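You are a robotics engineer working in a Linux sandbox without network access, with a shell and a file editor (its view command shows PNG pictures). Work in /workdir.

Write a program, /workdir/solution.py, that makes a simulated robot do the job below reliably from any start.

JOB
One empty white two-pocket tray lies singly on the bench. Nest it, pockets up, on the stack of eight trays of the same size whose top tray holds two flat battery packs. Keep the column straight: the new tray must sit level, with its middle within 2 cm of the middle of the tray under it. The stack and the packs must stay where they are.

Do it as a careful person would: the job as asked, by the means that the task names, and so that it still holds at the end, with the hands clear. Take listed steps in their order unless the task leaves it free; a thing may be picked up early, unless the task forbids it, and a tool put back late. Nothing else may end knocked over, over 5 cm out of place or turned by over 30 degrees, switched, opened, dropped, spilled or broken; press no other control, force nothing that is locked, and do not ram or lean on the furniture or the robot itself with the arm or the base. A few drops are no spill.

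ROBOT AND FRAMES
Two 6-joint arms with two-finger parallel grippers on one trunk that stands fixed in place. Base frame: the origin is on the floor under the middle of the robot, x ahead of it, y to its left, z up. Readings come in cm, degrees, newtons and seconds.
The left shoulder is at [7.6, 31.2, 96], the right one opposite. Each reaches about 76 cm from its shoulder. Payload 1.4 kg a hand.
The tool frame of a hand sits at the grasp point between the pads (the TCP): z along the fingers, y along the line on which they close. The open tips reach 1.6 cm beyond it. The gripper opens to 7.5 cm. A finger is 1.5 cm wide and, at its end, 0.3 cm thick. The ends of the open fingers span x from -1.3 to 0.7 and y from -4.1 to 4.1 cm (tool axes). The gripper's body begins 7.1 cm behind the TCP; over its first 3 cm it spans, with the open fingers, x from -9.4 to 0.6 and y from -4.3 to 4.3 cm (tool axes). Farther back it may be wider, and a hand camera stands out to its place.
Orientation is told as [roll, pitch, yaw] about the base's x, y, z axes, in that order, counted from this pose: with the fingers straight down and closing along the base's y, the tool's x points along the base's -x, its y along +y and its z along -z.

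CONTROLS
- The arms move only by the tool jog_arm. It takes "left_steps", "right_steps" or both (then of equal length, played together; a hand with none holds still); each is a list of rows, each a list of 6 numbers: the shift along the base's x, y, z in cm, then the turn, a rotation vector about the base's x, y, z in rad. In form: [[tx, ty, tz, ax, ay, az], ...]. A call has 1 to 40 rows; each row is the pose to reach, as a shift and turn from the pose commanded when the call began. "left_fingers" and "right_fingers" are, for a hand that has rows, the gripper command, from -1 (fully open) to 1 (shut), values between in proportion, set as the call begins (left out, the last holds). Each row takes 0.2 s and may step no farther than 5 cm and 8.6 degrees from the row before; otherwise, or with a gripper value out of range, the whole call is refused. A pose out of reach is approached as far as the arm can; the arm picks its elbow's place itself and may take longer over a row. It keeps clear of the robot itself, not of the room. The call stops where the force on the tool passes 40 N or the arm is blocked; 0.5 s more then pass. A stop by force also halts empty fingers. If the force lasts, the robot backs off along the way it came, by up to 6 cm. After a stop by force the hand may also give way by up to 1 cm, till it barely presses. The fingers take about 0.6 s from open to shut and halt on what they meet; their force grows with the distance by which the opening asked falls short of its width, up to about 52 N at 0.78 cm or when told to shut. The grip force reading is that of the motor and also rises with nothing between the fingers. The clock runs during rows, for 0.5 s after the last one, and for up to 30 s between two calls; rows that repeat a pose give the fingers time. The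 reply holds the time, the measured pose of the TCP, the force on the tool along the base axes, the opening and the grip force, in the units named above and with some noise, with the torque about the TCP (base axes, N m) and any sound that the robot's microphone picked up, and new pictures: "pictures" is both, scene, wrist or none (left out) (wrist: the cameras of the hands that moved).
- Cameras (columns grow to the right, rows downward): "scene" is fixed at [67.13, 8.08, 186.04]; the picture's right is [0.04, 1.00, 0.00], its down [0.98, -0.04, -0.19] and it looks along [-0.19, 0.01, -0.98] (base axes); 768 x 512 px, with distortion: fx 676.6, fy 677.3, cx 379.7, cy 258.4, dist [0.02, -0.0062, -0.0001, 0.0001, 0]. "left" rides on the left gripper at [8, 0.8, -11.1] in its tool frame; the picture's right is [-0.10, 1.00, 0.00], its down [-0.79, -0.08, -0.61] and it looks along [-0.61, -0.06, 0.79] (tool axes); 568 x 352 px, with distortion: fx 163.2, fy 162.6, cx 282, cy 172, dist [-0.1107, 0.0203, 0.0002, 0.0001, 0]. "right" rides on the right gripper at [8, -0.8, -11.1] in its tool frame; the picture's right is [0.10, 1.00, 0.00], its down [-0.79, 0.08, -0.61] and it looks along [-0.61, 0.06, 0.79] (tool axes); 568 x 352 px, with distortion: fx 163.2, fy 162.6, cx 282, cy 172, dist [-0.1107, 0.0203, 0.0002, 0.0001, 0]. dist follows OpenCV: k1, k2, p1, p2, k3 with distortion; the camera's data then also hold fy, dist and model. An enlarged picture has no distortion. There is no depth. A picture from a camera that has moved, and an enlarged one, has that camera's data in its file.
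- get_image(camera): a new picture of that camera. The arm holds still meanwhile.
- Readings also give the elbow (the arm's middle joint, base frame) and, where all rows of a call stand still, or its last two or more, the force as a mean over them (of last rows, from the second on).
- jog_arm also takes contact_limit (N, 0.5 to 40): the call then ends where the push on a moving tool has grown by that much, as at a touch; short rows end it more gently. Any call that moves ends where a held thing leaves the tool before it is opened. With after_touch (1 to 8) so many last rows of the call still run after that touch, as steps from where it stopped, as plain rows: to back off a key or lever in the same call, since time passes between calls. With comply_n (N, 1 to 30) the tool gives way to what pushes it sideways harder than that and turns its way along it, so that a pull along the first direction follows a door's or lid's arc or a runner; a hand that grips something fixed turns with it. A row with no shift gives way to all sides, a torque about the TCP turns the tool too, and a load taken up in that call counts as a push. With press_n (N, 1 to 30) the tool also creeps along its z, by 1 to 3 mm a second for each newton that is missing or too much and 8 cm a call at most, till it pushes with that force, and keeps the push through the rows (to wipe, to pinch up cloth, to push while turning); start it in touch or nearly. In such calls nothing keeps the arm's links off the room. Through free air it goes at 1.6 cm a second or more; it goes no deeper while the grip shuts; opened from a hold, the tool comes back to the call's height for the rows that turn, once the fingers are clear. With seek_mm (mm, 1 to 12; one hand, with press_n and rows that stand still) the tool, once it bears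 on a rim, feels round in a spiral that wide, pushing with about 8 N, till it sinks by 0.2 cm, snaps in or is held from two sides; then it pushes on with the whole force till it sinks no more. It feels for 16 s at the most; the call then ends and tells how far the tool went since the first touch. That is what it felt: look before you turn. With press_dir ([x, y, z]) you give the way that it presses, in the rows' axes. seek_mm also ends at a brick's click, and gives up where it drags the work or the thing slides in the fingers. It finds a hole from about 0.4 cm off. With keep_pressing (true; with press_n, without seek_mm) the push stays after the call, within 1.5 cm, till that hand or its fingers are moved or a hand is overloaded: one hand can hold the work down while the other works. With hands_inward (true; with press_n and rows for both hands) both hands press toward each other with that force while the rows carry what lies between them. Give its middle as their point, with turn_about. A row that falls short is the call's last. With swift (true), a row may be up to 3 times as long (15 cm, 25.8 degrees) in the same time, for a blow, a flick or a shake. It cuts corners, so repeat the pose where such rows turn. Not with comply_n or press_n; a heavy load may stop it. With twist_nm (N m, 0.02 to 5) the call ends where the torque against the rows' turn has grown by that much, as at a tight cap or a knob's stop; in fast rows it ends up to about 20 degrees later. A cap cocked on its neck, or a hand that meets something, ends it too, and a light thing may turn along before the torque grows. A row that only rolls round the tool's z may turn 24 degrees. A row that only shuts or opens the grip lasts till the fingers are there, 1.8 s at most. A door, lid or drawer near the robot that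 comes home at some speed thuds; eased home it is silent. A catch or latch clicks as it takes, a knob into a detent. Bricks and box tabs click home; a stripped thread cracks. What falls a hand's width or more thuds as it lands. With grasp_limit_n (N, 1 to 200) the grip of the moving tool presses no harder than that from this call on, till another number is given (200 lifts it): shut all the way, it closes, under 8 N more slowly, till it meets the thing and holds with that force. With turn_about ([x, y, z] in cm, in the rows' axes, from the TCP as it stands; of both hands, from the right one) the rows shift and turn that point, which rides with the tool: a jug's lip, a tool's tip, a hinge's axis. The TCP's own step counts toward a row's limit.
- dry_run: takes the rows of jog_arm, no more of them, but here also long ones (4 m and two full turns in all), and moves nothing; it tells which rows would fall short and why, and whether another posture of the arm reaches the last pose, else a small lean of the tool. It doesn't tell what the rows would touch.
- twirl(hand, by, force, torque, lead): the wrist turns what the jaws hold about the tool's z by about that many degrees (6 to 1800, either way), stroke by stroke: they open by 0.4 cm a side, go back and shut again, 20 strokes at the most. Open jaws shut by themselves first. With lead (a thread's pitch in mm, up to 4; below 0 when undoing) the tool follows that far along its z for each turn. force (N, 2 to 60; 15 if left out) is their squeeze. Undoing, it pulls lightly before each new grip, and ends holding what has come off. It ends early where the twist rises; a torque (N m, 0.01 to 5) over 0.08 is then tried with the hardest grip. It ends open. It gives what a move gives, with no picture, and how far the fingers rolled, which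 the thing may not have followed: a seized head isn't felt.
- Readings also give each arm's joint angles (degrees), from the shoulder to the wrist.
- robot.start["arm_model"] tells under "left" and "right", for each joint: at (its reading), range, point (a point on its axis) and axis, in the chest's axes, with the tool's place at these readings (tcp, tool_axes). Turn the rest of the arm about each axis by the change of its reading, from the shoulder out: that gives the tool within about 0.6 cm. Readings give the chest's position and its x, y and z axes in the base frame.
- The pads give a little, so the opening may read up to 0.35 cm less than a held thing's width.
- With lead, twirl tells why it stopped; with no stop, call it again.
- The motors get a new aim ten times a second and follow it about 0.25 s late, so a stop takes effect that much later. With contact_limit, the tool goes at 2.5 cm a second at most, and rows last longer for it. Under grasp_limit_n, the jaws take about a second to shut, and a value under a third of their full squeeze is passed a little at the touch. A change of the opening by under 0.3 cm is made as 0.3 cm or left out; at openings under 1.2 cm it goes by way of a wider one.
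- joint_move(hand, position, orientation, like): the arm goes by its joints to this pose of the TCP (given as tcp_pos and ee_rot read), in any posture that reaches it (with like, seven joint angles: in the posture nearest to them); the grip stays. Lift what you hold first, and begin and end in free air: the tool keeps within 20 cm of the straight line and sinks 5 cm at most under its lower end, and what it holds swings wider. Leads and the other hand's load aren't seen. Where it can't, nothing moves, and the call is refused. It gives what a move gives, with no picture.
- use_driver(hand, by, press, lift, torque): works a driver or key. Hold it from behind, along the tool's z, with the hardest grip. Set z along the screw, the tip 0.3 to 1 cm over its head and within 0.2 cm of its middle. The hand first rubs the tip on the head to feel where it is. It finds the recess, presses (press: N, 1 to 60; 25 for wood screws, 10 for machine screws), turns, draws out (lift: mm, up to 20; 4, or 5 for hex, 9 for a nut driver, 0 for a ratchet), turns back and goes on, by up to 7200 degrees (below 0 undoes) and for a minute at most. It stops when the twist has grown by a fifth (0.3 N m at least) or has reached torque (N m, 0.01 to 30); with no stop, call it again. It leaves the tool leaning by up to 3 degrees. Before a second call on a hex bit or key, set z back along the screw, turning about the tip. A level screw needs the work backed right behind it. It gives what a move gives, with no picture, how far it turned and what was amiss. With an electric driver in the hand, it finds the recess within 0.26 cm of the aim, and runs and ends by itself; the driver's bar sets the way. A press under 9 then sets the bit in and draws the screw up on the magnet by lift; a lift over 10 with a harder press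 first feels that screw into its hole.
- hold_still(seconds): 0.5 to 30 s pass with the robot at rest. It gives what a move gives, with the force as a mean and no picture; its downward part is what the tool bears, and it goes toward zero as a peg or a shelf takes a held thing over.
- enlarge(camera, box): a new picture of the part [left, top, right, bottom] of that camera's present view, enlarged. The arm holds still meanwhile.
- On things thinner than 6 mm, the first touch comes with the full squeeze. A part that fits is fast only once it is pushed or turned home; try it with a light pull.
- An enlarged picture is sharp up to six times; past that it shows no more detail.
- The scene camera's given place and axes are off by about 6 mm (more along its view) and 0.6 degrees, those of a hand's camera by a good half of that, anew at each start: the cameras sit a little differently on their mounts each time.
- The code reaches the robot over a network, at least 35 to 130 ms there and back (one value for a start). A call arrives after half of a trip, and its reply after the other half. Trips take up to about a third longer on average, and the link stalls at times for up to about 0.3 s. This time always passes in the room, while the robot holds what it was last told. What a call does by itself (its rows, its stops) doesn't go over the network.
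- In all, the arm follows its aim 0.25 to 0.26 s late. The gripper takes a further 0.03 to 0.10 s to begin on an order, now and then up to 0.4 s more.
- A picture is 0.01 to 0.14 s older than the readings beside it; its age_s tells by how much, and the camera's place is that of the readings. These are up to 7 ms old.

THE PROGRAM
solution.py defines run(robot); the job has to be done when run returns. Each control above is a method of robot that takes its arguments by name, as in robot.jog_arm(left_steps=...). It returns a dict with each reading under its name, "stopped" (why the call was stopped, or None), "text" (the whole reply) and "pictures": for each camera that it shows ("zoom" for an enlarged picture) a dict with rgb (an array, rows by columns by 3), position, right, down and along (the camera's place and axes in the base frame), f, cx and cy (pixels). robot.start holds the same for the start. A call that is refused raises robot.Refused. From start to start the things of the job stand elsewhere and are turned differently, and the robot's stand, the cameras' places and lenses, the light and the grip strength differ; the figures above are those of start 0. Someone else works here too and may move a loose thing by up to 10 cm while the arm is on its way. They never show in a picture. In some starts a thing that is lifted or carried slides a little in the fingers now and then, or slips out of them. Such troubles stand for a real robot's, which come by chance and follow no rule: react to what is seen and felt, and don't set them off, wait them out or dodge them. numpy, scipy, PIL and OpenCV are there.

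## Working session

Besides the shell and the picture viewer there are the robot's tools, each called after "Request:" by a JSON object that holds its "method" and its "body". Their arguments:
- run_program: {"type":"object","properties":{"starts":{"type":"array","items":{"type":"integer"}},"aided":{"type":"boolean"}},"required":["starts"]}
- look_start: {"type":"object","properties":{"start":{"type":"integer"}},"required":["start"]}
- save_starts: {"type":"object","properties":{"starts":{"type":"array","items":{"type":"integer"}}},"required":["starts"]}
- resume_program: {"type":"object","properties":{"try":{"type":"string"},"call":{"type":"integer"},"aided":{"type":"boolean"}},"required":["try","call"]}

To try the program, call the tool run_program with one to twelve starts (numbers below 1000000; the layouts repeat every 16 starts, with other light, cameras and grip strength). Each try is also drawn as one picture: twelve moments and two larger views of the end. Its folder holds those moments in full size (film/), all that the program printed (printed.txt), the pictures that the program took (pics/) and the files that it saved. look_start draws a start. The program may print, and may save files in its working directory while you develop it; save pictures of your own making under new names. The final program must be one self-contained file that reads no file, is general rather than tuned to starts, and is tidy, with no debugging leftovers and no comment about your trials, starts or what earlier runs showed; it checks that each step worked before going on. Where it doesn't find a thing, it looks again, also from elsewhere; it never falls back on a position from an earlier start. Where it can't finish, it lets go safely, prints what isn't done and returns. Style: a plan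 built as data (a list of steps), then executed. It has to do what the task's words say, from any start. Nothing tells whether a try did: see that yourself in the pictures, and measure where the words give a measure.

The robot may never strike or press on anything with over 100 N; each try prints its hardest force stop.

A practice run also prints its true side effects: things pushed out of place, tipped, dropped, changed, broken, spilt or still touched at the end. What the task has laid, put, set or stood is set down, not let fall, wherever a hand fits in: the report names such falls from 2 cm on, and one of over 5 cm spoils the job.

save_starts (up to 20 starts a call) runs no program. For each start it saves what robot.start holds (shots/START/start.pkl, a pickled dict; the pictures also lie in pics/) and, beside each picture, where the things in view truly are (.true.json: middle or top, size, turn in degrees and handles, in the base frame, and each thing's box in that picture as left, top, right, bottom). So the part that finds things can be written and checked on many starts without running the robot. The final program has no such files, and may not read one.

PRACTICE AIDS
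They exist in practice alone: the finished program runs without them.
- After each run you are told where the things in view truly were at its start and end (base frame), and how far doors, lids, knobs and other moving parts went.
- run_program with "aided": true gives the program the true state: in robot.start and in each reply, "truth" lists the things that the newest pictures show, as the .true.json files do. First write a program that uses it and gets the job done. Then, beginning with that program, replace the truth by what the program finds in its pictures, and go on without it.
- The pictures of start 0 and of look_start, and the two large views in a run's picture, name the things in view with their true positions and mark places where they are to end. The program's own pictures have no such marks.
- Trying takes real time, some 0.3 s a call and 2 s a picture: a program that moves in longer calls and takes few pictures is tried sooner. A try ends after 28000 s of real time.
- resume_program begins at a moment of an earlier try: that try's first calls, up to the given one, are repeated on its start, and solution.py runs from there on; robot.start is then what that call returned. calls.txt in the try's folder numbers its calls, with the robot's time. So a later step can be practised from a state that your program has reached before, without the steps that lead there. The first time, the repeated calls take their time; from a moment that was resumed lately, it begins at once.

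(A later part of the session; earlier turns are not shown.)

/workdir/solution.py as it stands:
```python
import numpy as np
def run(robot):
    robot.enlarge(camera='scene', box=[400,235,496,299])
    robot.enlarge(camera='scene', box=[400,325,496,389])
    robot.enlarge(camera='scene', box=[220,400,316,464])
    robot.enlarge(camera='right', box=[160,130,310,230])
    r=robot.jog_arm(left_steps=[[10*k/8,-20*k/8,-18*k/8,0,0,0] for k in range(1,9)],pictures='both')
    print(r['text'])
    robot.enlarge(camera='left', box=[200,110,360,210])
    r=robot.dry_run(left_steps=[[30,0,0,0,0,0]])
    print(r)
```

```bash
cd /workdir; ls -R runs/002_start0; cat runs/002_start0/printed.txt | cut -c1-400; cat runs/002_start0/calls.txt | cut -c1-200; python3 -c "
from PIL import Image
import glob
fs=sorted(glob.glob('runs/002_start0/pics/*zoom*.png'))
print([(f,Image.open(f).size) for f in fs])
im=Image.new('RGB',(1536,1024))
for i,f in enumerate(fs[:4]):
    im.paste(Image.open(f),((i%2)*768,(i//2)*512))
im.save('pics/z.png')
"
```

```text
runs/002_start0:
calls.txt
film
film.png
pics
printed.txt
solution.py

runs/002_start0/film:
00_0s.png
01_0s.png
02_0s.png
03_3s.png
04_3s.png
05_3s.png
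06_3s.png
07_3s.png
08_3s.png
09_3s.png
10_3s.png
11_3s.png

runs/002_start0/pics:
000_left.json
000_left.png
000_right.json
000_right.png
000_scene.json
000_scene.png
001_zoom.json
001_zoom.png
002_zoom.json
002_zoom.png
003_zoom.json
003_zoom.png
004_zoom.json
004_zoom.png
005_left.json
005_left.png
005_scene.json
005_scene.png
006_zoom.json
006_zoom.png
time: 2.6
left_tcp_pos: [34.86, 27.69, 84.99]
left_ee_rot: [0.1, 0.1, 0.0]
left_ft_force: [-5.0, 1.0, 0.1]
left_torque: [-0.05, 0.07, -0.09]
left_gripper_width: 7.49
left_grasp_force: 0.1
left_joint angles: [4.0, 20.1, 0.0, 111.5, 48.5, 90.0, 4.0]
left_elbow: [17.09, 29.19, 120.8]
right_tcp_pos: [26.2, -7.79, 98.69]
right_ee_rot: [0.0, -0.2, 0.2]
right_ft_force: [0.4, -0.1, -0.6]
right_torque: [-0.01, 0.04, 0.03]
right_gripper_width: 7.49
right_grasp_force: 0.0
right_joint angles: [42.2, 12.9, 0.0, 88.6, 78.4, 90.1, 42.0]
right_elbow: [11.79, -24.7, 121.68]
left joints allow a turn about the tool's z of: [130.0, -120.0]
chest position: [0.0, -0.01, 96.0]
chest axes: [[1.0, 0.0, 0.0], [0.0, 1.0, 0.0], [0.0, 0.0, 1.0]]
{'stopped': None, 'text': 'left hand would fall short: row 1 (row 1: joint 4 at its end (1 is at the shoulder); short by 11.4 cm and 0.0 degrees; no clear posture reaches the last pose from here)', 'left hand would fall short': 'row 1 (row 1: joint 4 at its end (1 is at the shoulder); short by 11.4 cm and 0.0 degrees; no clear posture reaches the last pose from here)', 'truth': [{'name': 'side tra
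1 0.1 s enlarge
2 0.2 s enlarge
3 0.3 s enlarge
4 0.4 s enlarge
5 2.6 s jog_arm
6 2.7 s enlarge
7 2.8 s dry_run
[('runs/002_start0/pics/001_zoom.png', (768, 512)), ('runs/002_start0/pics/002_zoom.png', (768, 512)), ('runs/002_start0/pics/003_zoom.png', (768, 512)), ('runs/002_start0/pics/004_zoom.png', (568, 351)), ('runs/002_start0/pics/006_zoom.png', (568, 351))]
```

View /workdir/pics/z.png

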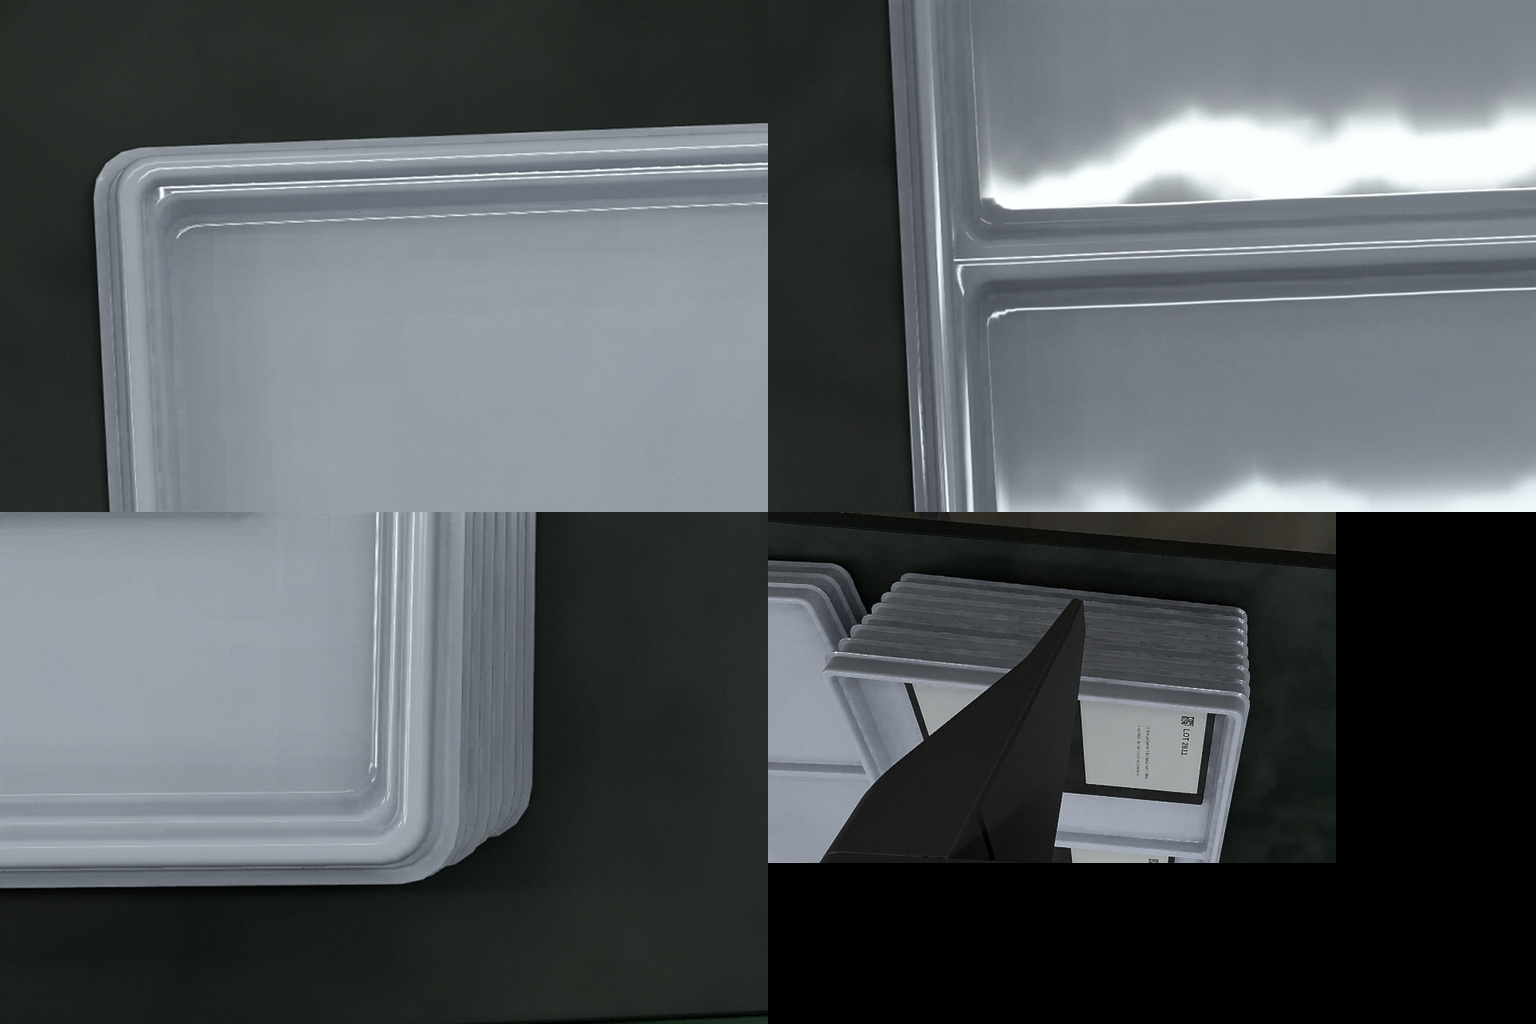

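View /workdir/runs/002_start0/pics/006_zoom.png

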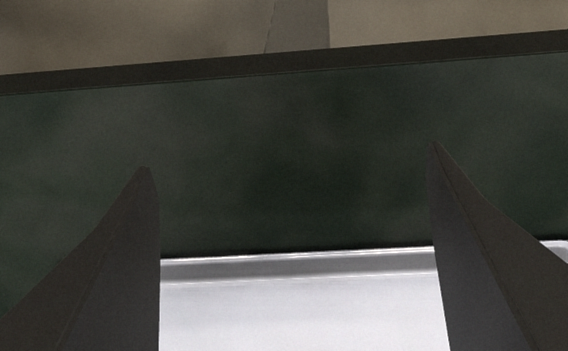

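View /workdir/runs/002_start0/film.png

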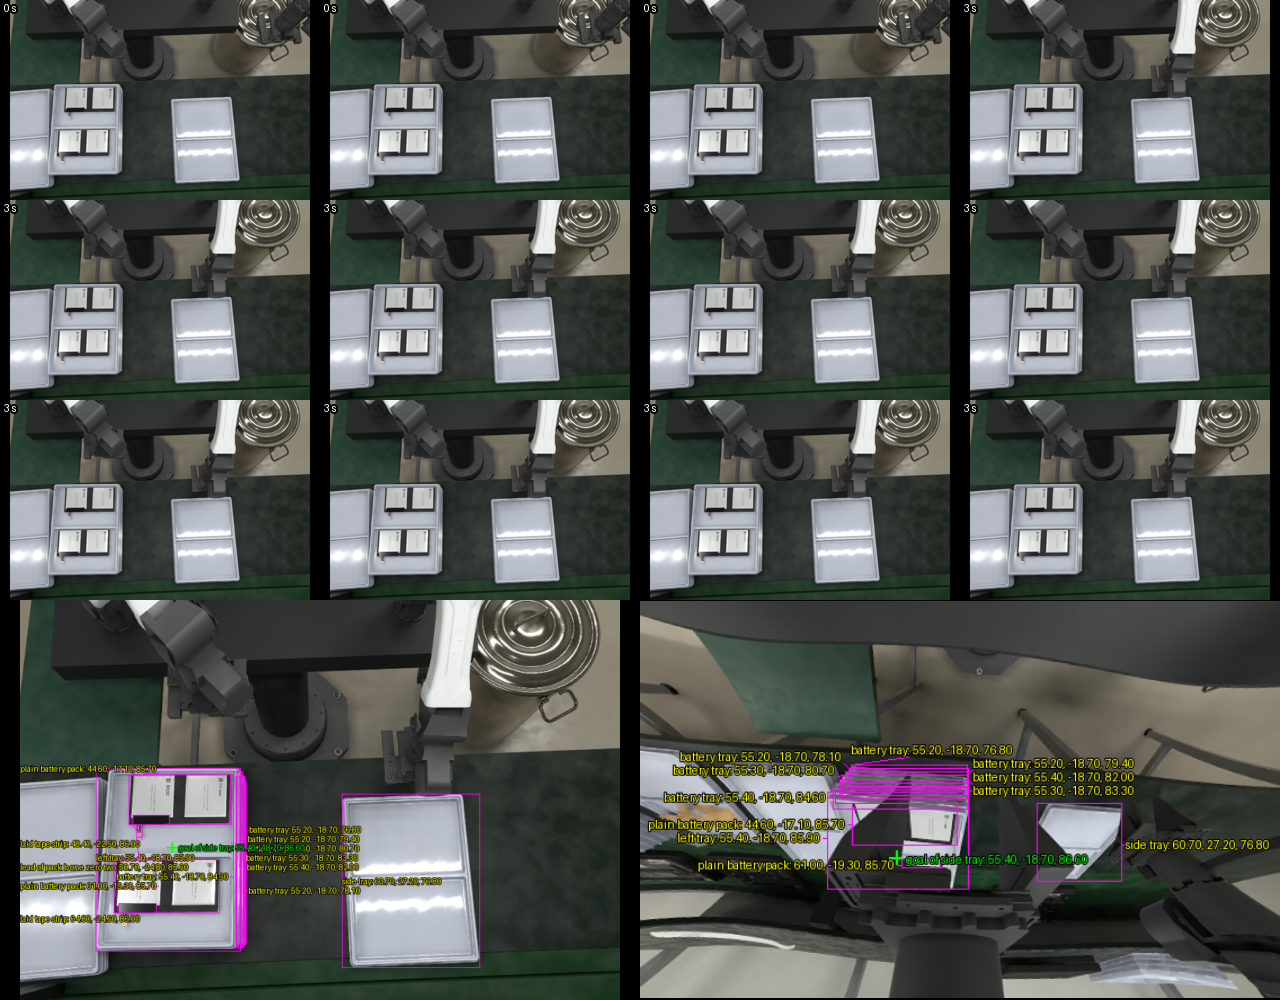

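```bash
cd /workdir; cat runs/002_start0/pics/00[1456]*.json; python3 -c "
from PIL import Image
print(Image.open('runs/002_start0/film.png').size, Image.open('runs/002_start0/film/11_3s.png').size)"
```

```text
{"position": [67.13, 8.08, 186.04], "right": [0.0375, 0.9993, 0.0], "down": [0.9808, -0.0368, -0.1916], "along": [-0.1915, 0.0072, -0.9815], "f": 5418.6, "cx": -162.7, "cy": 187.2, "age_s": 0.102}{"position": [17.93, -8.69, 109.77], "right": [-0.1015, 0.9948, -0.0001], "down": [0.7847, 0.0802, 0.6145], "along": [0.6114, 0.0623, -0.7889], "f": 528.8, "cx": 451.8, "cy": 146.8, "age_s": 0.031}{"position": [26.92, 28.61, 96.2], "right": [0.0967, 0.9953, 0.0006], "down": [0.7889, -0.077, 0.6097], "along": [0.6069, -0.0584, -0.7926], "f": 163.2, "cx": 282.0, "cy": 172.0, "fy": 162.6, "dist": [-0.1107, 0.0203, 0.0002, 0.0001, 0], "model": "radial", "age_s": 0.038}{"position": [67.13, 8.08, 186.04], "right": [0.0375, 0.9993, 0.0], "down": [0.9808, -0.0368, -0.1916], "along": [-0.1915, 0.0072, -0.9815], "f": 676.6, "cx": 379.7, "cy": 258.4, "fy": 677.3, "dist": [0.02, -0.0062, -0.0001, 0.0001, 0], "model": "radial", "age_s": 0.044}{"position": [26.91, 28.61, 96.21], "right": [0.0969, 0.9953, 0.0006], "down": [0.789, -0.0772, 0.6096], "along": [0.6068, -0.0586, -0.7927], "f": 547.4, "cx": 291.4, "cy": 218.5, "age_s": 0.038}(1280, 1000) (640, 400)
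```

```bash
mkdir -p /workdir/dev; cd /workdir/dev; cat > kin.py <<'EOF'
import pickle, numpy as np
from scipy.spatial.transform import Rotation as Rot
from scipy.optimize import least_squares
S=pickle.load(open('/workdir/shots/0/start.pkl','rb'))
R0=np.diag([-1.,1,-1])
def rv(v): return Rot.from_rotvec(v).as_matrix()
class Arm:
    def __init__(s,m):
        s.idx=[0,1,3,4,5,6]
        s.at=np.array(m['at'])[s.idx]; s.rng=np.array(m['range'])[s.idx]
        s.pt=np.array(m['point'])[s.idx]+[0,0,96]; s.ax=np.array(m['axis'])[s.idx]
        s.ax/=np.linalg.norm(s.ax,axis=1)[:,None]
        s.tcp=np.array(m['tcp'])+[0,0,96]; s.R=Rot.from_matrix(np.array(m['tool_axes']).T).as_matrix()
    def fk(s,q):
        R=np.eye(3);t=np.zeros(3)
        for i in range(6):
            Ri=rv(s.ax[i]*np.radians(q[i]-s.at[i])); t=t+R@(s.pt[i]-Ri@s.pt[i]); R=R@Ri
        return R@s.tcp+t,R@s.R
    def ik(s,p,R,q0=None):
        def f(q):
            a,b=s.fk(q); return np.r_[a-p,30*Rot.from_matrix(b@R.T).as_rotvec()]
        q0=np.clip(s.at if q0 is None else q0,s.rng[:,0]+1,s.rng[:,1]-1)
        r=least_squares(f,q0,bounds=(s.rng[:,0],s.rng[:,1]))
        return r.x,np.linalg.norm(r.fun)
arms={h:Arm(S['arm_model'][h]) for h in ('left','right')}
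def tool(yaw,lean):
    """lean>0: fingers point away from the camera's side"""
    return rv([0,0,np.radians(yaw)])@rv([0,-np.radians(lean),0])@R0
if __name__=='__main__':
    def show(name,h,pts,opts):
        print(name,h)
        for p in pts:
            out=[]
            for y,l in opts:
                q,e=arms[h].ik(np.array(p,float),tool(y,l))
                out.append(f'{y}/{l}: '+(f'ok e{q[2]:.0f} r{q[5]:.0f}' if e<.05 else f'-{e:.1f}'))
            print('  ',p,' | '.join(out))
    stacks=[(50.4,-18.7),(50.4,-23.7),(55.4,-18.7),(60.4,-18.7),(60.4,-23.7),(65.4,-18.7)]
    show('left wall mid, stack','left',[(x,y+12,88.5) for x,y in stacks],[(0,l) for l in (0,15,30,45,60)])
    show('right wall mid, stack','right',[(x,y-12,88.5) for x,y in stacks],[(0,l) for l in (0,15,30,45,60)])
    show('left wall mid, stack','right',[(x,y+12,88.5) for x,y in stacks],[(0,l) for l in (0,15,30,45,60)])
    show('near wall mid, stack','left',[(x-16.3,y,88.5) for x,y in stacks],[(-90,l) for l in (0,15,30,45)]+[(90,l) for l in (0,-15,-30)])
    show('near wall mid, stack','right',[(x-16.3,y,88.5) for x,y in stacks],[(-90,l) for l in (0,-15,-30)]+[(90,l) for l in (0,15,30)])
    show('divider, stack','right',[(x,y,88.5) for x,y in stacks],[(-90,l) for l in (0,-15,-30)]+[(90,l) for l in (0,15,30)])
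    trays=[(68.5,27.7),(66,25.6),(60.7,27.2),(48.4,33.9),(44.7,19.7),(53.5,15.6),(50,12),(45,10)]
    show('right wall mid, bench','right',[(x,y-12,78) for x,y in trays],[(0,l) for l in (0,15,30,45,60)])
    show('near wall mid, bench','right',[(x-16.3,y,78) for x,y in trays],[(-90,l) for l in (0,-15,-30)]+[(90,l) for l in (0,15,30,45)])
    show('near wall mid, bench','left',[(x-16.3,y,78) for x,y in trays],[(-90,l) for l in (0,15,30)]+[(90,l) for l in (0,-15)])
    show('right wall mid, bench','left',[(x,y-12,78) for x,y in trays],[(0,l) for l in (0,15,30,45,60)])
    show('left wall mid, bench','left',[(x,y+12,78) for x,y in trays],[(0,l) for l in (0,15,30,45,60)])
EOF
python3 kin.py
```

```text
left wall mid, stack left
   (50.4, -6.699999999999999, 88.5) 0/0: -7.7 | 0/15: -3.9 | 0/30: -0.1 | 0/45: ok e63 r36 | 0/60: ok e84 r30
   (50.4, -11.7, 88.5) 0/0: -10.1 | 0/15: -6.4 | 0/30: -2.8 | 0/45: ok e35 r40 | 0/60: ok e66 r33
   (55.4, -6.699999999999999, 88.5) 0/0: -10.8 | 0/15: -6.8 | 0/30: -2.8 | 0/45: ok e41 r32 | 0/60: ok e70 r26
   (60.4, -6.699999999999999, 88.5) 0/0: -13.9 | 0/15: -9.8 | 0/30: -5.7 | 0/45: -1.6 | 0/60: ok e51 r23
   (60.4, -11.7, 88.5) 0/0: -16.0 | 0/15: -12.0 | 0/30: -8.1 | 0/45: -4.2 | 0/60: -0.6
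   (65.4, -6.699999999999999, 88.5) 0/0: -17.1 | 0/15: -12.9 | 0/30: -8.7 | 0/45: -4.6 | 0/60: -0.8
right wall mid, stack right
   (50.4, -30.7, 88.5) 0/0: ok e46 r-1 | 0/15: ok e78 r-1 | 0/30: ok e100 r-1 | 0/45: ok e119 r-1 | 0/60: ok e135 r-1
   (50.4, -35.7, 88.5) 0/0: ok e43 r-7 | 0/15: ok e76 r-7 | 0/30: ok e99 r-7 | 0/45: ok e118 r-6 | 0/60: ok e134 r-5
   (55.4, -30.7, 88.5) 0/0: -2.3 | 0/15: ok e54 r-1 | 0/30: ok e84 r-1 | 0/45: ok e106 r-1 | 0/60: ok e123 r-1
   (60.4, -30.7, 88.5) 0/0: -6.0 | 0/15: -1.2 | 0/30: ok e63 r-1 | 0/45: ok e90 r-1 | 0/60: ok e109 r-0
   (60.4, -35.7, 88.5) 0/0: -6.3 | 0/15: -1.4 | 0/30: ok e62 r-6 | 0/45: ok e89 r-5 | 0/60: ok e108 r-4
   (65.4, -30.7, 88.5) 0/0: -9.8 | 0/15: -4.9 | 0/30: ok e18 r-1 | 0/45: ok e71 r-1 | 0/60: ok e93 r-0
left wall mid, stack right
   (50.4, -6.699999999999999, 88.5) 0/0: -2.5 | 0/15: ok e48 r27 | 0/30: ok e78 r27 | 0/45: ok e98 r25 | 0/60: ok e114 r20
   (50.4, -11.7, 88.5) 0/0: -1.1 | 0/15: ok e61 r22 | 0/30: ok e87 r22 | 0/45: ok e106 r20 | 0/60: ok e122 r16
   (55.4, -6.699999999999999, 88.5) 0/0: -5.9 | 0/15: -1.5 | 0/30: ok e58 r24 | 0/45: ok e84 r22 | 0/60: ok e103 r17
   (60.4, -6.699999999999999, 88.5) 0/0: -9.4 | 0/15: -4.9 | 0/30: -0.3 | 0/45: ok e67 r20 | 0/60: ok e89 r15
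   (60.4, -11.7, 88.5) 0/0: -8.1 | 0/15: -3.5 | 0/30: ok e42 r18 | 0/45: ok e76 r16 | 0/60: ok e97 r12
   (65.4, -6.699999999999999, 88.5) 0/0: -12.9 | 0/15: -8.3 | 0/30: -3.7 | 0/45: ok e37 r18 | 0/60: ok e71 r14
near wall mid, stack left
   (34.099999999999994, -18.7, 88.5) -90/0: -7.0 | -90/15: -2.8 | -90/30: ok e45 r-29 | -90/45: ok e76 r-26 | 90/0: -12.6 | 90/-15: -11.4 | 90/-30: -11.0
   (34.099999999999994, -23.7, 88.5) -90/0: -10.4 | -90/15: -6.0 | -90/30: -1.6 | -90/45: ok e56 r-24 | 90/0: -14.8 | 90/-15: -13.2 | 90/-30: -12.7
   (39.099999999999994, -18.7, 88.5) -90/0: -8.9 | -90/15: -4.8 | -90/30: -0.7 | -90/45: ok e61 r-30 | 90/0: -11.5 | 90/-15: -9.8 | 90/-30: -9.4
   (44.099999999999994, -18.7, 88.5) -90/0: -10.9 | -90/15: -7.0 | -90/30: -3.1 | -90/45: ok e35 r-34 | 90/0: -11.2 | 90/-15: -8.9 | 90/-30: -8.0
   (44.099999999999994, -23.7, 88.5) -90/0: -14.0 | -90/15: -10.0 | -90/30: -5.9 | -90/45: -2.0 | 90/0: -14.2 | 90/-15: -11.8 | 90/-30: -10.4
   (49.10000000000001, -18.7, 88.5) -90/0: -13.2 | -90/15: -9.5 | -90/30: -5.8 | -90/45: -2.1 | 90/0: -11.7 | 90/-15: -9.1 | 90/-30: -7.5
near wall mid, stack right
   (34.099999999999994, -18.7, 88.5) -90/0: ok e118 r104 | -90/-15: ok e123 r96 | -90/-30: ok e126 r88 | 90/0: ok e110 r-61 | 90/15: ok e116 r-67 | 90/30: ok e121 r-74
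   (34.099999999999994, -23.7, 88.5) -90/0: ok e120 r94 | -90/-15: ok e122 r85 | -90/-30: ok e123 r77 | 90/0: ok e116 r-69 | 90/15: ok e119 r-77 | 90/30: ok e121 r-86
   (39.099999999999994, -18.7, 88.5) -90/0: ok e106 r102 | -90/-15: ok e110 r95 | -90/-30: ok e113 r88 | 90/0: ok e98 r-65 | 90/15: ok e104 r-71 | 90/30: ok e108 r-77
   (44.099999999999994, -18.7, 88.5) -90/0: ok e91 r100 | -90/-15: ok e96 r94 | -90/-30: ok e98 r89 | 90/0: ok e83 r-68 | 90/15: ok e89 r-73 | 90/30: ok e94 r-78
   (44.099999999999994, -23.7, 88.5) -90/0: ok e93 r93 | -90/-15: ok e95 r86 | -90/-30: ok e95 r80 | 90/0: ok e88 r-74 | 90/15: ok e92 r-80 | 90/30: ok e94 r-87
   (49.10000000000001, -18.7, 88.5) -90/0: ok e73 r99 | -90/-15: ok e78 r94 | -90/-30: ok e81 r89 | 90/0: ok e63 r-70 | 90/15: ok e71 r-75 | 90/30: ok e76 r-80
divider, stack right
   (50.4, -18.7, 88.5) -90/0: ok e68 r99 | -90/-15: ok e73 r94 | -90/-30: ok e76 r89 | 90/0: ok e57 r-71 | 90/15: ok e65 r-75 | 90/30: ok e71 r-80
   (50.4, -23.7, 88.5) -90/0: ok e70 r92 | -90/-15: ok e72 r87 | -90/-30: ok e73 r81 | 90/0: ok e64 r-76 | 90/15: ok e68 r-82 | 90/30: ok e71 r-87
   (55.4, -18.7, 88.5) -90/0: ok e36 r98 | -90/-15: ok e46 r93 | -90/-30: ok e50 r89 | 90/0: -0.9 | 90/15: ok e29 r-77 | 90/30: ok e42 r-81
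   (60.4, -18.7, 88.5) -90/0: -3.0 | -90/-15: -2.2 | -90/-30: -1.7 | 90/0: -4.3 | 90/15: -3.3 | 90/30: -2.5
   (60.4, -23.7, 88.5) -90/0: -2.7 | -90/-15: -2.3 | -90/-30: -2.3 | 90/0: -3.4 | 90/15: -2.9 | 90/30: -2.5
   (65.4, -18.7, 88.5) -90/0: -6.6 | -90/-15: -5.9 | -90/-30: -5.4 | 90/0: -7.9 | 90/15: -7.0 | 90/30: -6.1
right wall mid, bench right
   (68.5, 15.7, 78) 0/0: -21.5 | 0/15: -17.5 | 0/30: -13.7 | 0/45: -10.3 | 0/60: -7.3
   (66, 13.600000000000001, 78) 0/0: -19.0 | 0/15: -15.0 | 0/30: -11.1 | 0/45: -7.5 | 0/60: -4.5
   (60.7, 15.2, 78) 0/0: -16.3 | 0/15: -12.5 | 0/30: -8.8 | 0/45: -5.3 | 0/60: -2.3
   (48.4, 21.9, 78) 0/0: -12.8 | 0/15: -9.6 | 0/30: -6.6 | 0/45: -3.7 | 0/60: -1.2
   (44.7, 7.699999999999999, 78) 0/0: -3.1 | 0/15: ok e32 r43 | 0/30: ok e65 r44 | 0/45: ok e83 r42 | 0/60: ok e96 r35
   (53.5, 3.5999999999999996, 78) 0/0: -6.6 | 0/15: -2.6 | 0/30: ok e44 r34 | 0/45: ok e73 r31 | 0/60: ok e89 r25
   (50, 0, 78) 0/0: -2.9 | 0/15: ok e42 r33 | 0/30: ok e73 r33 | 0/45: ok e92 r31 | 0/60: ok e106 r25
   (45, -2, 78) 0/0: ok e42 r33 | 0/15: ok e73 r35 | 0/30: ok e93 r35 | 0/45: ok e108 r33 | 0/60: ok e120 r28
near wall mid, bench right
   (52.2, 27.7, 78) -90/0: -17.2 | -90/-15: -14.8 | -90/-30: -13.3 | 90/0: -18.7 | 90/15: -14.8 | 90/30: -11.1 | 90/45: -7.6
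   (49.7, 25.6, 78) -90/0: -15.2 | -90/-15: -12.8 | -90/-30: -11.3 | 90/0: -16.2 | 90/15: -12.3 | 90/30: -8.5 | 90/45: -5.0
   (44.400000000000006, 27.2, 78) -90/0: -15.5 | -90/-15: -13.2 | -90/-30: -12.0 | 90/0: -15.0 | 90/15: -10.8 | 90/30: -6.8 | 90/45: -3.0
   (32.099999999999994, 33.9, 78) -90/0: -19.9 | -90/-15: -18.0 | -90/-30: -17.0 | 90/0: -15.4 | 90/15: -10.8 | 90/30: -6.3 | 90/45: -2.1
   (28.400000000000002, 19.7, 78) -90/0: -14.8 | -90/-15: -13.8 | -90/-30: -13.3 | 90/0: -4.1 | 90/15: ok e30 r-24 | 90/30: ok e71 r-23 | 90/45: ok e92 r-21
   (37.2, 15.6, 78) -90/0: -10.5 | -90/-15: -9.3 | -90/-30: -8.9 | 90/0: -4.4 | 90/15: -0.3 | 90/30: ok e64 r-33 | 90/45: ok e85 r-31
   (33.7, 12, 78) -90/0: -10.4 | -90/-15: -9.1 | -90/-30: -8.6 | 90/0: -0.6 | 90/15: ok e62 r-33 | 90/30: ok e85 r-33 | 90/45: ok e102 r-30
   (28.7, 10, 78) -90/0: -11.5 | -90/-15: -10.1 | -90/-30: -9.4 | 90/0: ok e55 r-27 | 90/15: ok e82 r-29 | 90/30: ok e101 r-29 | 90/45: ok e117 r-27
near wall mid, bench left
   (52.2, 27.7, 78) -90/0: ok e72 r-82 | -90/15: ok e74 r-87 | -90/30: ok e73 r-93 | 90/0: ok e74 r87 | 90/-15: ok e72 r82
   (49.7, 25.6, 78) -90/0: ok e81 r-79 | -90/15: ok e84 r-84 | -90/30: ok e84 r-90 | 90/0: ok e84 r90 | 90/-15: ok e84 r84
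   (44.400000000000006, 27.2, 78) -90/0: ok e100 r-79 | -90/15: ok e102 r-86 | -90/30: ok e102 r-93 | 90/0: ok e102 r88 | 90/-15: ok e101 r81
   (32.099999999999994, 33.9, 78) -90/0: ok e136 r-89 | -90/15: ok e134 r-99 | -90/30: ok e130 r-110 | 90/0: ok e133 r72 | 90/-15: ok e128 r64
   (28.400000000000002, 19.7, 78) -90/0: ok e135 r-57 | -90/15: ok e141 r-65 | -90/30: ok e146 r-73 | 90/0: ok e143 r105 | 90/-15: ok e146 r95
   (37.2, 15.6, 78) -90/0: ok e109 r-59 | -90/15: ok e117 r-65 | -90/30: ok e123 r-70 | 90/0: ok e119 r108 | 90/-15: ok e124 r101
   (33.7, 12, 78) -90/0: ok e111 r-51 | -90/15: ok e121 r-56 | -90/30: ok e129 r-61 | 90/0: ok e124 r116 | 90/-15: ok e131 r109
   (28.7, 10, 78) -90/0: ok e117 r-43 | -90/15: ok e129 r-48 | -90/30: ok e139 r-52 | 90/0: -2.1 | 90/-15: ok e141 r118
right wall mid, bench left
   (68.5, 15.7, 78) 0/0: -11.7 | 0/15: -6.9 | 0/30: -2.1 | 0/45: ok e53 r11 | 0/60: ok e77 r8
   (66, 13.600000000000001, 78) 0/0: -10.2 | 0/15: -5.4 | 0/30: -0.7 | 0/45: ok e63 r13 | 0/60: ok e84 r10
   (60.7, 15.2, 78) 0/0: -6.0 | 0/15: -1.2 | 0/30: ok e63 r14 | 0/45: ok e87 r13 | 0/60: ok e103 r10
   (48.4, 21.9, 78) 0/0: ok e68 r10 | 0/15: ok e93 r10 | 0/30: ok e113 r10 | 0/45: ok e129 r10 | 0/60: ok e141 r8
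   (44.7, 7.699999999999999, 78) 0/0: ok e63 r27 | 0/15: ok e87 r29 | 0/30: ok e105 r29 | 0/45: ok e120 r28 | 0/60: ok e131 r23
   (53.5, 3.5999999999999996, 78) 0/0: -3.9 | 0/15: ok e31 r28 | 0/30: ok e70 r28 | 0/45: ok e91 r26 | 0/60: ok e105 r20
   (50, 0, 78) 0/0: -2.9 | 0/15: ok e42 r33 | 0/30: ok e73 r33 | 0/45: ok e92 r31 | 0/60: ok e106 r25
   (45, -2, 78) 0/0: -0.5 | 0/15: ok e61 r38 | 0/30: ok e83 r39 | 0/45: ok e99 r37 | 0/60: ok e111 r31
left wall mid, bench left
   (68.5, 39.7, 78) 0/0: -11.1 | 0/15: -6.2 | 0/30: -1.4 | 0/45: ok e59 r-7 | 0/60: ok e81 r-6
   (66, 37.6, 78) 0/0: -9.0 | 0/15: -4.1 | 0/30: ok e37 r-7 | 0/45: ok e74 r-6 | 0/60: ok e92 r-5
   (60.7, 39.2, 78) 0/0: -5.1 | 0/15: -0.2 | 0/30: ok e69 r-9 | 0/45: ok e93 r-8 | 0/60: ok e108 r-6
   (48.4, 45.9, 78) 0/0: ok e58 r-19 | 0/15: ok e85 r-20 | 0/30: ok e105 r-20 | 0/45: ok e122 r-18 | 0/60: ok e133 r-15
   (44.7, 31.7, 78) 0/0: ok e87 r-2 | 0/15: ok e107 r-2 | 0/30: ok e126 r-2 | 0/45: ok e141 r-2 | 0/60: ok e152 r-2
   (53.5, 27.6, 78) 0/0: ok e40 r3 | 0/15: ok e77 r3 | 0/30: ok e100 r3 | 0/45: ok e118 r2 | 0/60: ok e131 r2
   (50, 24, 78) 0/0: ok e62 r7 | 0/15: ok e89 r8 | 0/30: ok e109 r7 | 0/45: ok e126 r7 | 0/60: ok e138 r5
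   (45, 22, 78) 0/0: ok e83 r10 | 0/15: ok e104 r11 | 0/30: ok e122 r11 | 0/45: ok e138 r11 | 0/60: ok e149 r8
```

```bash
cd /workdir/dev; cat > lib0.py <<'EOF'
import numpy as np, pickle
from scipy.spatial.transform import Rotation as Rot
R0=np.diag([-1.,1,-1])
def rv(v): return Rot.from_rotvec(v).as_matrix()
def tool(yaw,lean=0): return rv([0,0,np.radians(yaw)])@rv([0,-np.radians(lean),0])@R0
def ee(r,h): return np.array(r[h+'_tcp_pos'],float), Rot.from_euler('xyz',r[h+'_ee_rot'],degrees=True).as_matrix()@R0
class B:
    def __init__(s,robot): s.r=robot; s.last=robot.start; s.log=[]
    def pose(s,h): return ee(s.last,h)
    def go(s,h,p=None,R=None,d=None,step=2.5,w=None,hold=0,**kw):
        p0,Ra=s.pose(h)
        dp=np.array(d,float) if d is not None else (np.zeros(3) if p is None else np.array(p,float)-p0)
        dr=np.zeros(3) if R is None else Rot.from_matrix(R@Ra.T).as_rotvec()
        n=int(min(40-hold,max(1,np.ceil(np.linalg.norm(dp)/step),np.ceil(np.degrees(np.linalg.norm(dr))/6))))
        rows=[list(np.r_[dp,dr]*k/n) for k in range(1,n+1)]; rows+=[rows[-1]]*hold
        a={h+'_steps':rows}
        if w is not None: a[h+'_fingers']=float(1-2*w/7.5)
        s.last=s.r.jog_arm(**a,**kw); return s.last
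    def show(s,h,tag=''):
        r=s.last
        t=[x for x in r.get('truth',[]) if x['name']=='side tray']
        print(tag,r[h+'_tcp_pos'],r[h+'_ee_rot'],'F',r[h+'_ft_force'],'w',r[h+'_gripper_width'],r[h+'_grasp_force'],r['stopped'],[(x['centre'],x['yaw'],x['tilt'],x['foot_top_z']) for x in t])
    def truth(s,name): return [x for x in s.last['truth'] if x['name']==name][0]
EOF
cat > e1.py <<'EOF'
def run(robot):
    b=B(robot); h='left'
    c=np.array(b.truth('side tray')['centre'])
    for name,off,yaw,lean in [('divider',[0,0],-90,0),('near',[-16.3,0],-90,0),('leftwall',[0,12.05],0,0)]:
        c=np.array(b.truth('side tray')['centre'])
        g=np.r_[c[:2]+off,78.1]; R=tool(yaw,lean)
        b.go(h,g+[0,0,8],R,w=3.5); b.go(h,g+[0,0,3],R); b.go(h,g+[0,0,2],R,pictures='both'); b.show(h,name+' above')
        if name=='near': b.go(h,g,R,step=.5)
        else: b.go(h,d=[0,0,-3.5],step=.3,contact_limit=5)
        b.show(h,'touch')
        if name!='near': b.go(h,d=[0,0,.15]); b.show(h,'back')
        b.go(h,w=0,hold=5,grasp_limit_n=20,pictures='both'); b.show(h,'shut')
        robot.enlarge(camera=h,box=[222,110,342,185])
        b.go(h,d=[0,0,4],step=.5,pictures='both'); b.show(h,'lifted')
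        b.go(h,hold=10,pictures='scene'); b.show(h,'waited')
        b.go(h,d=[0,0,-3.9],step=.5,pictures='scene'); b.show(h,'down')
        b.go(h,w=3.5,hold=3); b.go(h,d=[0,0,6],pictures='scene'); b.show(h,'free')
EOF
cat lib0.py e1.py > ../solution.py
```

```text
(no output)
```

Request:
{"method": "run_program", "body": {"starts": [13], "aided": true}}

```text
start 13: the program ran to its end; ended at 60 s after 35 calls; force stops 0; side effects: none; picture: runs/003_start13/film.png
truly, at the start (base frame, cm): side tray middle [57.2, 24.8, 76.8], turned -90.0 degrees; left tray middle [55.4, -18.7, 85.9], turned -92.0 degrees; plain battery pack middle [44.6, -17.2, 85.7], turned -92.0 degrees; laid tape strip middle [48.4, -22.5, 86.0], turned -92.0 degrees; lead of pack b one zero two middle [50.7, -24.8, 85.6], turned to -0.8 degrees (shut 0.0, open 90.0); battery tray middle [55.4, -18.7, 84.6], turned -92.0 degrees; battery tray middle [55.3, -18.7, 83.3], turned -92.0 degrees; battery tray middle [55.4, -18.7, 82.0], turned -92.0 degrees; battery tray middle [55.3, -18.7, 80.7], turned -92.0 degrees; battery tray middle [55.2, -18.7, 79.4], turned -91.0 degrees; battery tray middle [55.1, -18.7, 78.1], turned -92.0 degrees; battery tray middle [55.2, -18.7, 76.8], turned -92.0 degrees; plain battery pack middle [61.0, -19.3, 85.7], turned -92.0 degrees; laid tape strip middle [64.8, -24.6, 86.0], turned -92.0 degrees
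truly, at the end (base frame, cm): side tray middle [55.5, 33.0, 76.8], turned -89.0 degrees; left tray middle [55.4, -18.7, 85.9], turned -92.0 degrees; plain battery pack middle [44.6, -17.2, 85.7], turned -92.0 degrees; laid tape strip middle [48.4, -22.5, 86.0], turned -92.0 degrees; lead of pack b one zero two middle [50.7, -24.8, 85.6], turned to -0.8 degrees (shut 0.0, open 90.0); battery tray middle [55.4, -18.7, 84.6], turned -92.0 degrees; battery tray middle [55.3, -18.7, 83.3], turned -92.0 degrees; battery tray middle [55.4, -18.7, 82.0], turned -92.0 degrees; battery tray middle [55.3, -18.7, 80.7], turned -92.0 degrees; battery tray middle [55.2, -18.7, 79.4], turned -91.0 degrees; battery tray middle [55.1, -18.7, 78.1], turned -92.0 degrees; battery tray middle [55.2, -18.7, 76.8], turned -92.0 degrees; plain battery pack middle [61.0, -19.3, 85.7], turned -92.0 degrees; laid tape strip middle [64.8, -24.6, 86.0], turned -92.0 degrees
truly, parts that move: lead of pack b one zero two turns from 0 (shut) to 90 (open) degrees: -0.8 at the start, -0.8 to -0.8 on the way, -0.8 at the end
.7])]
waited [59.24, 24.65, 84.43] [4.8, -0.7, -90.2] F [-2.5, 0.7, -0.4] w 0.0 10.3 None [([55.7, 32.5, 76.8], -92.0, 0, [76.0, 77.7])]
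down [57.14, 24.77, 79.74] [-0.9, 0.3, -90.3] F [6.1, -3.0, 0.5] w 0.0 10.6 None [([55.7, 32.5, 76.8], -92.0, 0, [76.0, 77.7])]
free [59.33, 24.61, 85.67] [5.8, -0.8, -90.3] F [-0.8, 0.5, -1.6] w 3.5 0.0 None [([55.7, 32.5, 76.8], -92.0, 0, [76.0, 77.7])]
near above [39.41, 32.43, 80.01] [0.0, 0.2, -90.2] F [0.7, -0.2, 1.8] w 3.5 0.2 None [([55.7, 32.5, 76.8], -92.0, 0, [76.0, 77.7])]
touch [39.46, 32.55, 78.33] [0.2, 0.2, -90.0] F [-0.6, -0.7, 2.9] w 3.5 0.0 None [([55.7, 32.5, 76.8], -92.0, 0, [76.0, 77.7])]
shut [39.69, 32.61, 78.28] [0.6, 0.1, -90.6] F [-0.1, -0.8, 2.9] w 1.18 17.0 None [([56.0, 32.5, 76.8], -91.0, 0, [76.0, 77.7])]
lifted [38.21, 32.62, 81.02] [-2.8, 0.0, -90.2] F [0.3, -1.1, -2.9] w 1.16 22.2 None [([54.4, 33.0, 78.5], -89.0, 4, [76.4, 80.5])]
waited [38.21, 32.63, 81.01] [-2.8, 0.0, -90.2] F [-0.2, 0.0, -3.4] w 1.16 22.4 None [([54.4, 33.0, 78.4], -89.0, 4, [76.4, 80.5])]
down [39.29, 32.57, 78.27] [-0.3, -0.1, -90.2] F [0.1, 1.2, 3.8] w 1.14 22.5 None [([55.5, 33.0, 76.8], -89.0, 0, [76.0, 77.7])]
free [38.72, 32.59, 83.38] [-1.1, -0.1, -89.6] F [0.1, -0.1, -2.3] w 3.53 0.1 None [([55.5, 33.0, 76.8], -89.0, 0, [76.0, 77.7])]
leftwall above [54.21, 43.26, 84.9] [2.2, -4.2, -15.2] F [-3.8, -1.7, -0.6] w 3.53 0.0 None [([55.5, 33.0, 76.8], -89.0, 0, [76.0, 77.7])]
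touch [54.3, 43.21, 84.25] [2.1, -3.9, -15.3] F [1.8, 0.5, -1.1] w 3.53 0.0 stopped in row 3 (left hand): the force on the tool changed by as much as was asked; the commanded pose now lies on the row's line, as far along as the tool got [([55.5, 33.0, 76.8], -89.0, 0, [76.0, 77.7])]
back [53.91, 43.16, 83.91] [1.6, -3.0, -15.3] F [4.0, 0.3, -2.3] w 3.53 0.1 None [([55.5, 33.0, 76.8], -89.0, 0, [76.0, 77.7])]
shut [54.32, 43.19, 84.32] [2.2, -3.9, -15.4] F [1.3, 0.9, -0.2] w 0.0 0.0 None [([55.5, 33.0, 76.8], -89.0, 0, [76.0, 77.7])]
lifted [55.06, 43.16, 85.36] [3.3, -5.9, -15.7] F [-1.5, -0.9, -1.0] w 0.0 0.1 None [([55.5, 33.0, 76.8], -89.0, 0, [76.0, 77.7])]
waited [55.06, 43.16, 85.38] [3.3, -5.9, -15.7] F [-0.4, -0.7, -1.3] w 0.0 0.1 None [([55.5, 33.0, 76.8], -89.0, 0, [76.0, 77.7])]
down [53.53, 42.83, 81.27] [1.3, -2.3, -15.6] F [6.2, 0.8, -0.1] w 0.0 0.1 None [([55.5, 33.0, 76.8], -89.0, 0, [76.0, 77.7])]
free [55.0, 43.37, 86.39] [3.6, -6.6, -15.4] F [-2.9, -0.5, -0.1] w 3.5 0.1 None [([55.5, 33.0, 76.8], -89.0, 0, [76.0, 77.7])]
```

```bash
cd /workdir; cat runs/003_start13/printed.txt | cut -c1-260 | head -8; ls runs/003_start13/pics | grep png | tr '\n' ' '
```

```text
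divider above [57.22, 24.7, 79.81] [-0.2, 0.0, -90.1] F [-6.7, 0.6, 0.3] w 3.5 0.1 None [([55.7, 32.5, 76.8], -92.0, 0, [76.0, 77.7])]
touch [57.29, 24.69, 79.78] [0.0, 0.0, -90.2] F [3.0, -0.2, 0.8] w 3.5 0.1 stopped in row 2 (left hand): the force on the tool changed by as much as was asked; the commanded pose now lies on the row's line, as far along as the tool got [([55.7, 32.5, 76.8], -9
back [57.18, 24.7, 79.98] [-0.3, 0.1, -90.2] F [-10.3, 2.4, 0.3] w 3.5 0.0 None [([55.7, 32.5, 76.8], -92.0, 0, [76.0, 77.7])]
shut [57.22, 24.75, 80.1] [-0.2, 0.2, -90.3] F [-4.3, 0.9, 0.6] w 0.0 10.3 None [([55.7, 32.5, 76.8], -92.0, 0, [76.0, 77.7])]
lifted [59.22, 24.65, 84.39] [4.7, -0.7, -90.2] F [-4.8, 0.8, 0.1] w 0.0 10.3 None [([55.7, 32.5, 76.8], -92.0, 0, [76.0, 77.7])]
waited [59.24, 24.65, 84.43] [4.8, -0.7, -90.2] F [-2.5, 0.7, -0.4] w 0.0 10.3 None [([55.7, 32.5, 76.8], -92.0, 0, [76.0, 77.7])]
down [57.14, 24.77, 79.74] [-0.9, 0.3, -90.3] F [6.1, -3.0, 0.5] w 0.0 10.6 None [([55.7, 32.5, 76.8], -92.0, 0, [76.0, 77.7])]
free [59.33, 24.61, 85.67] [5.8, -0.8, -90.3] F [-0.8, 0.5, -1.6] w 3.5 0.0 None [([55.7, 32.5, 76.8], -92.0, 0, [76.0, 77.7])]
000_left.png 000_right.png 000_scene.png 004_left.png 004_scene.png 007_left.png 007_scene.png 008_zoom.png 009_left.png 009_scene.png 010_scene.png 011_scene.png 013_scene.png 016_left.png 016_scene.png 018_left.png 018_scene.png 019_zoom.png 020_left.png 020_scene.png 021_scene.png 022_scene.png 024_scene.png 027_left.png 027_scene.png 030_left.png 030_scene.png 031_zoom.png 032_left.png 032_scene.png 033_scene.png 034_scene.png 036_scene.png 
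```

View /workdir/runs/003_start13/film.png

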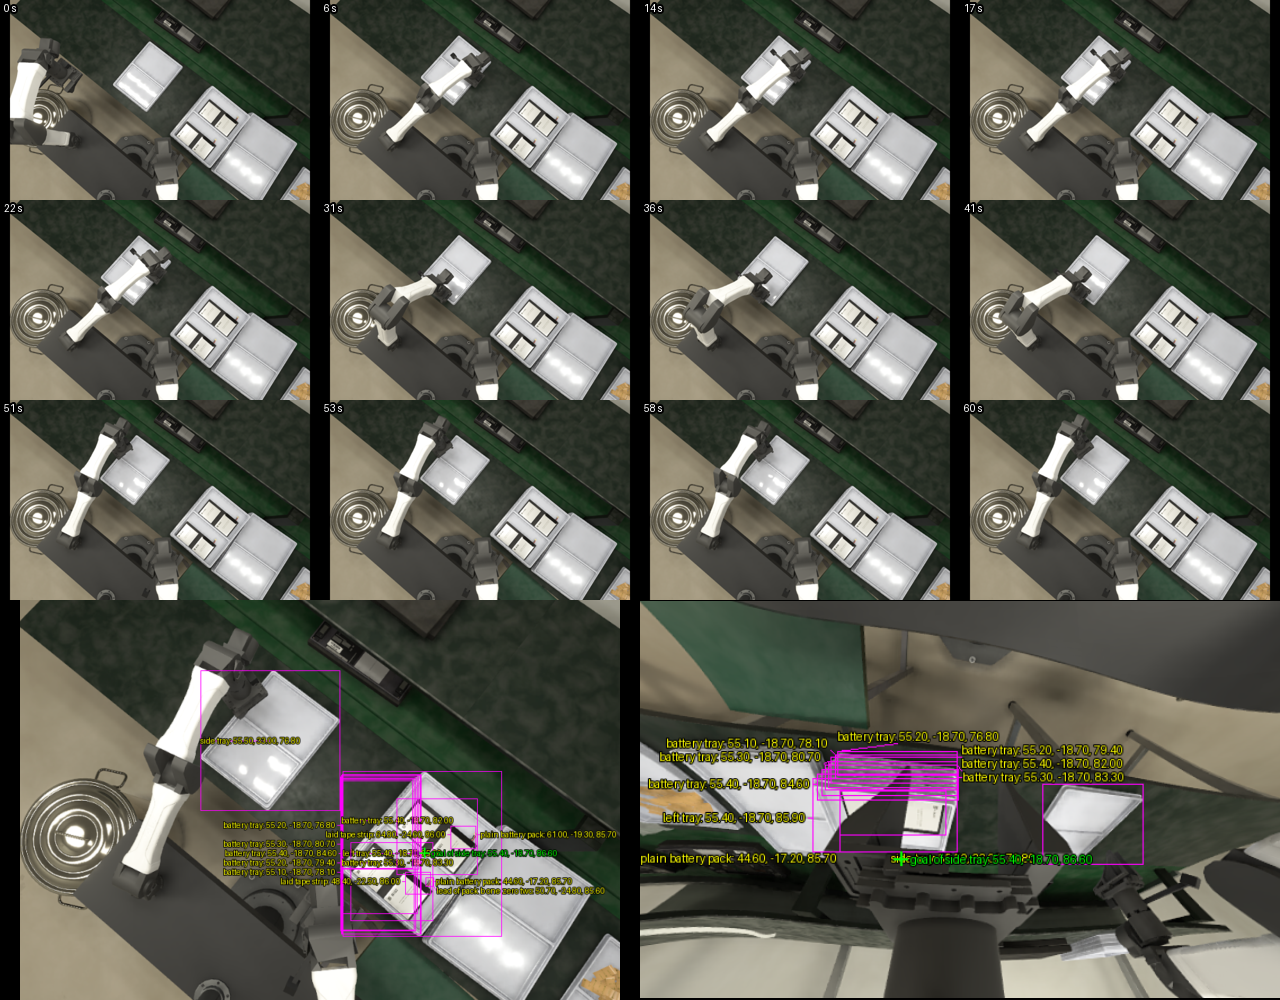

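```bash
cd /workdir; cat > dev/mont.py <<'EOF'
import sys
from PIL import Image, ImageDraw
out,cols=sys.argv[1],int(sys.argv[2]); fs=sys.argv[3:]
ims=[Image.open(f).convert('RGB') for f in fs]
w=max(i.size[0] for i in ims);h=max(i.size[1] for i in ims)
im=Image.new('RGB',(w*cols,h*((len(ims)+cols-1)//cols)))
for k,(i,f) in enumerate(zip(ims,fs)):
    ImageDraw.Draw(i).text((4,4),'/'.join(f.split('/')[-3:]),fill=(255,255,0))
    im.paste(i,((k%cols)*w,(k//cols)*h))
im.save(out)
EOF
P=runs/003_start13/pics; python3 dev/mont.py pics/z.png 2 $P/016_left.png $P/018_left.png $P/019_zoom.png $P/020_left.png $P/004_left.png $P/027_left.png
```

```text
(no output)
```

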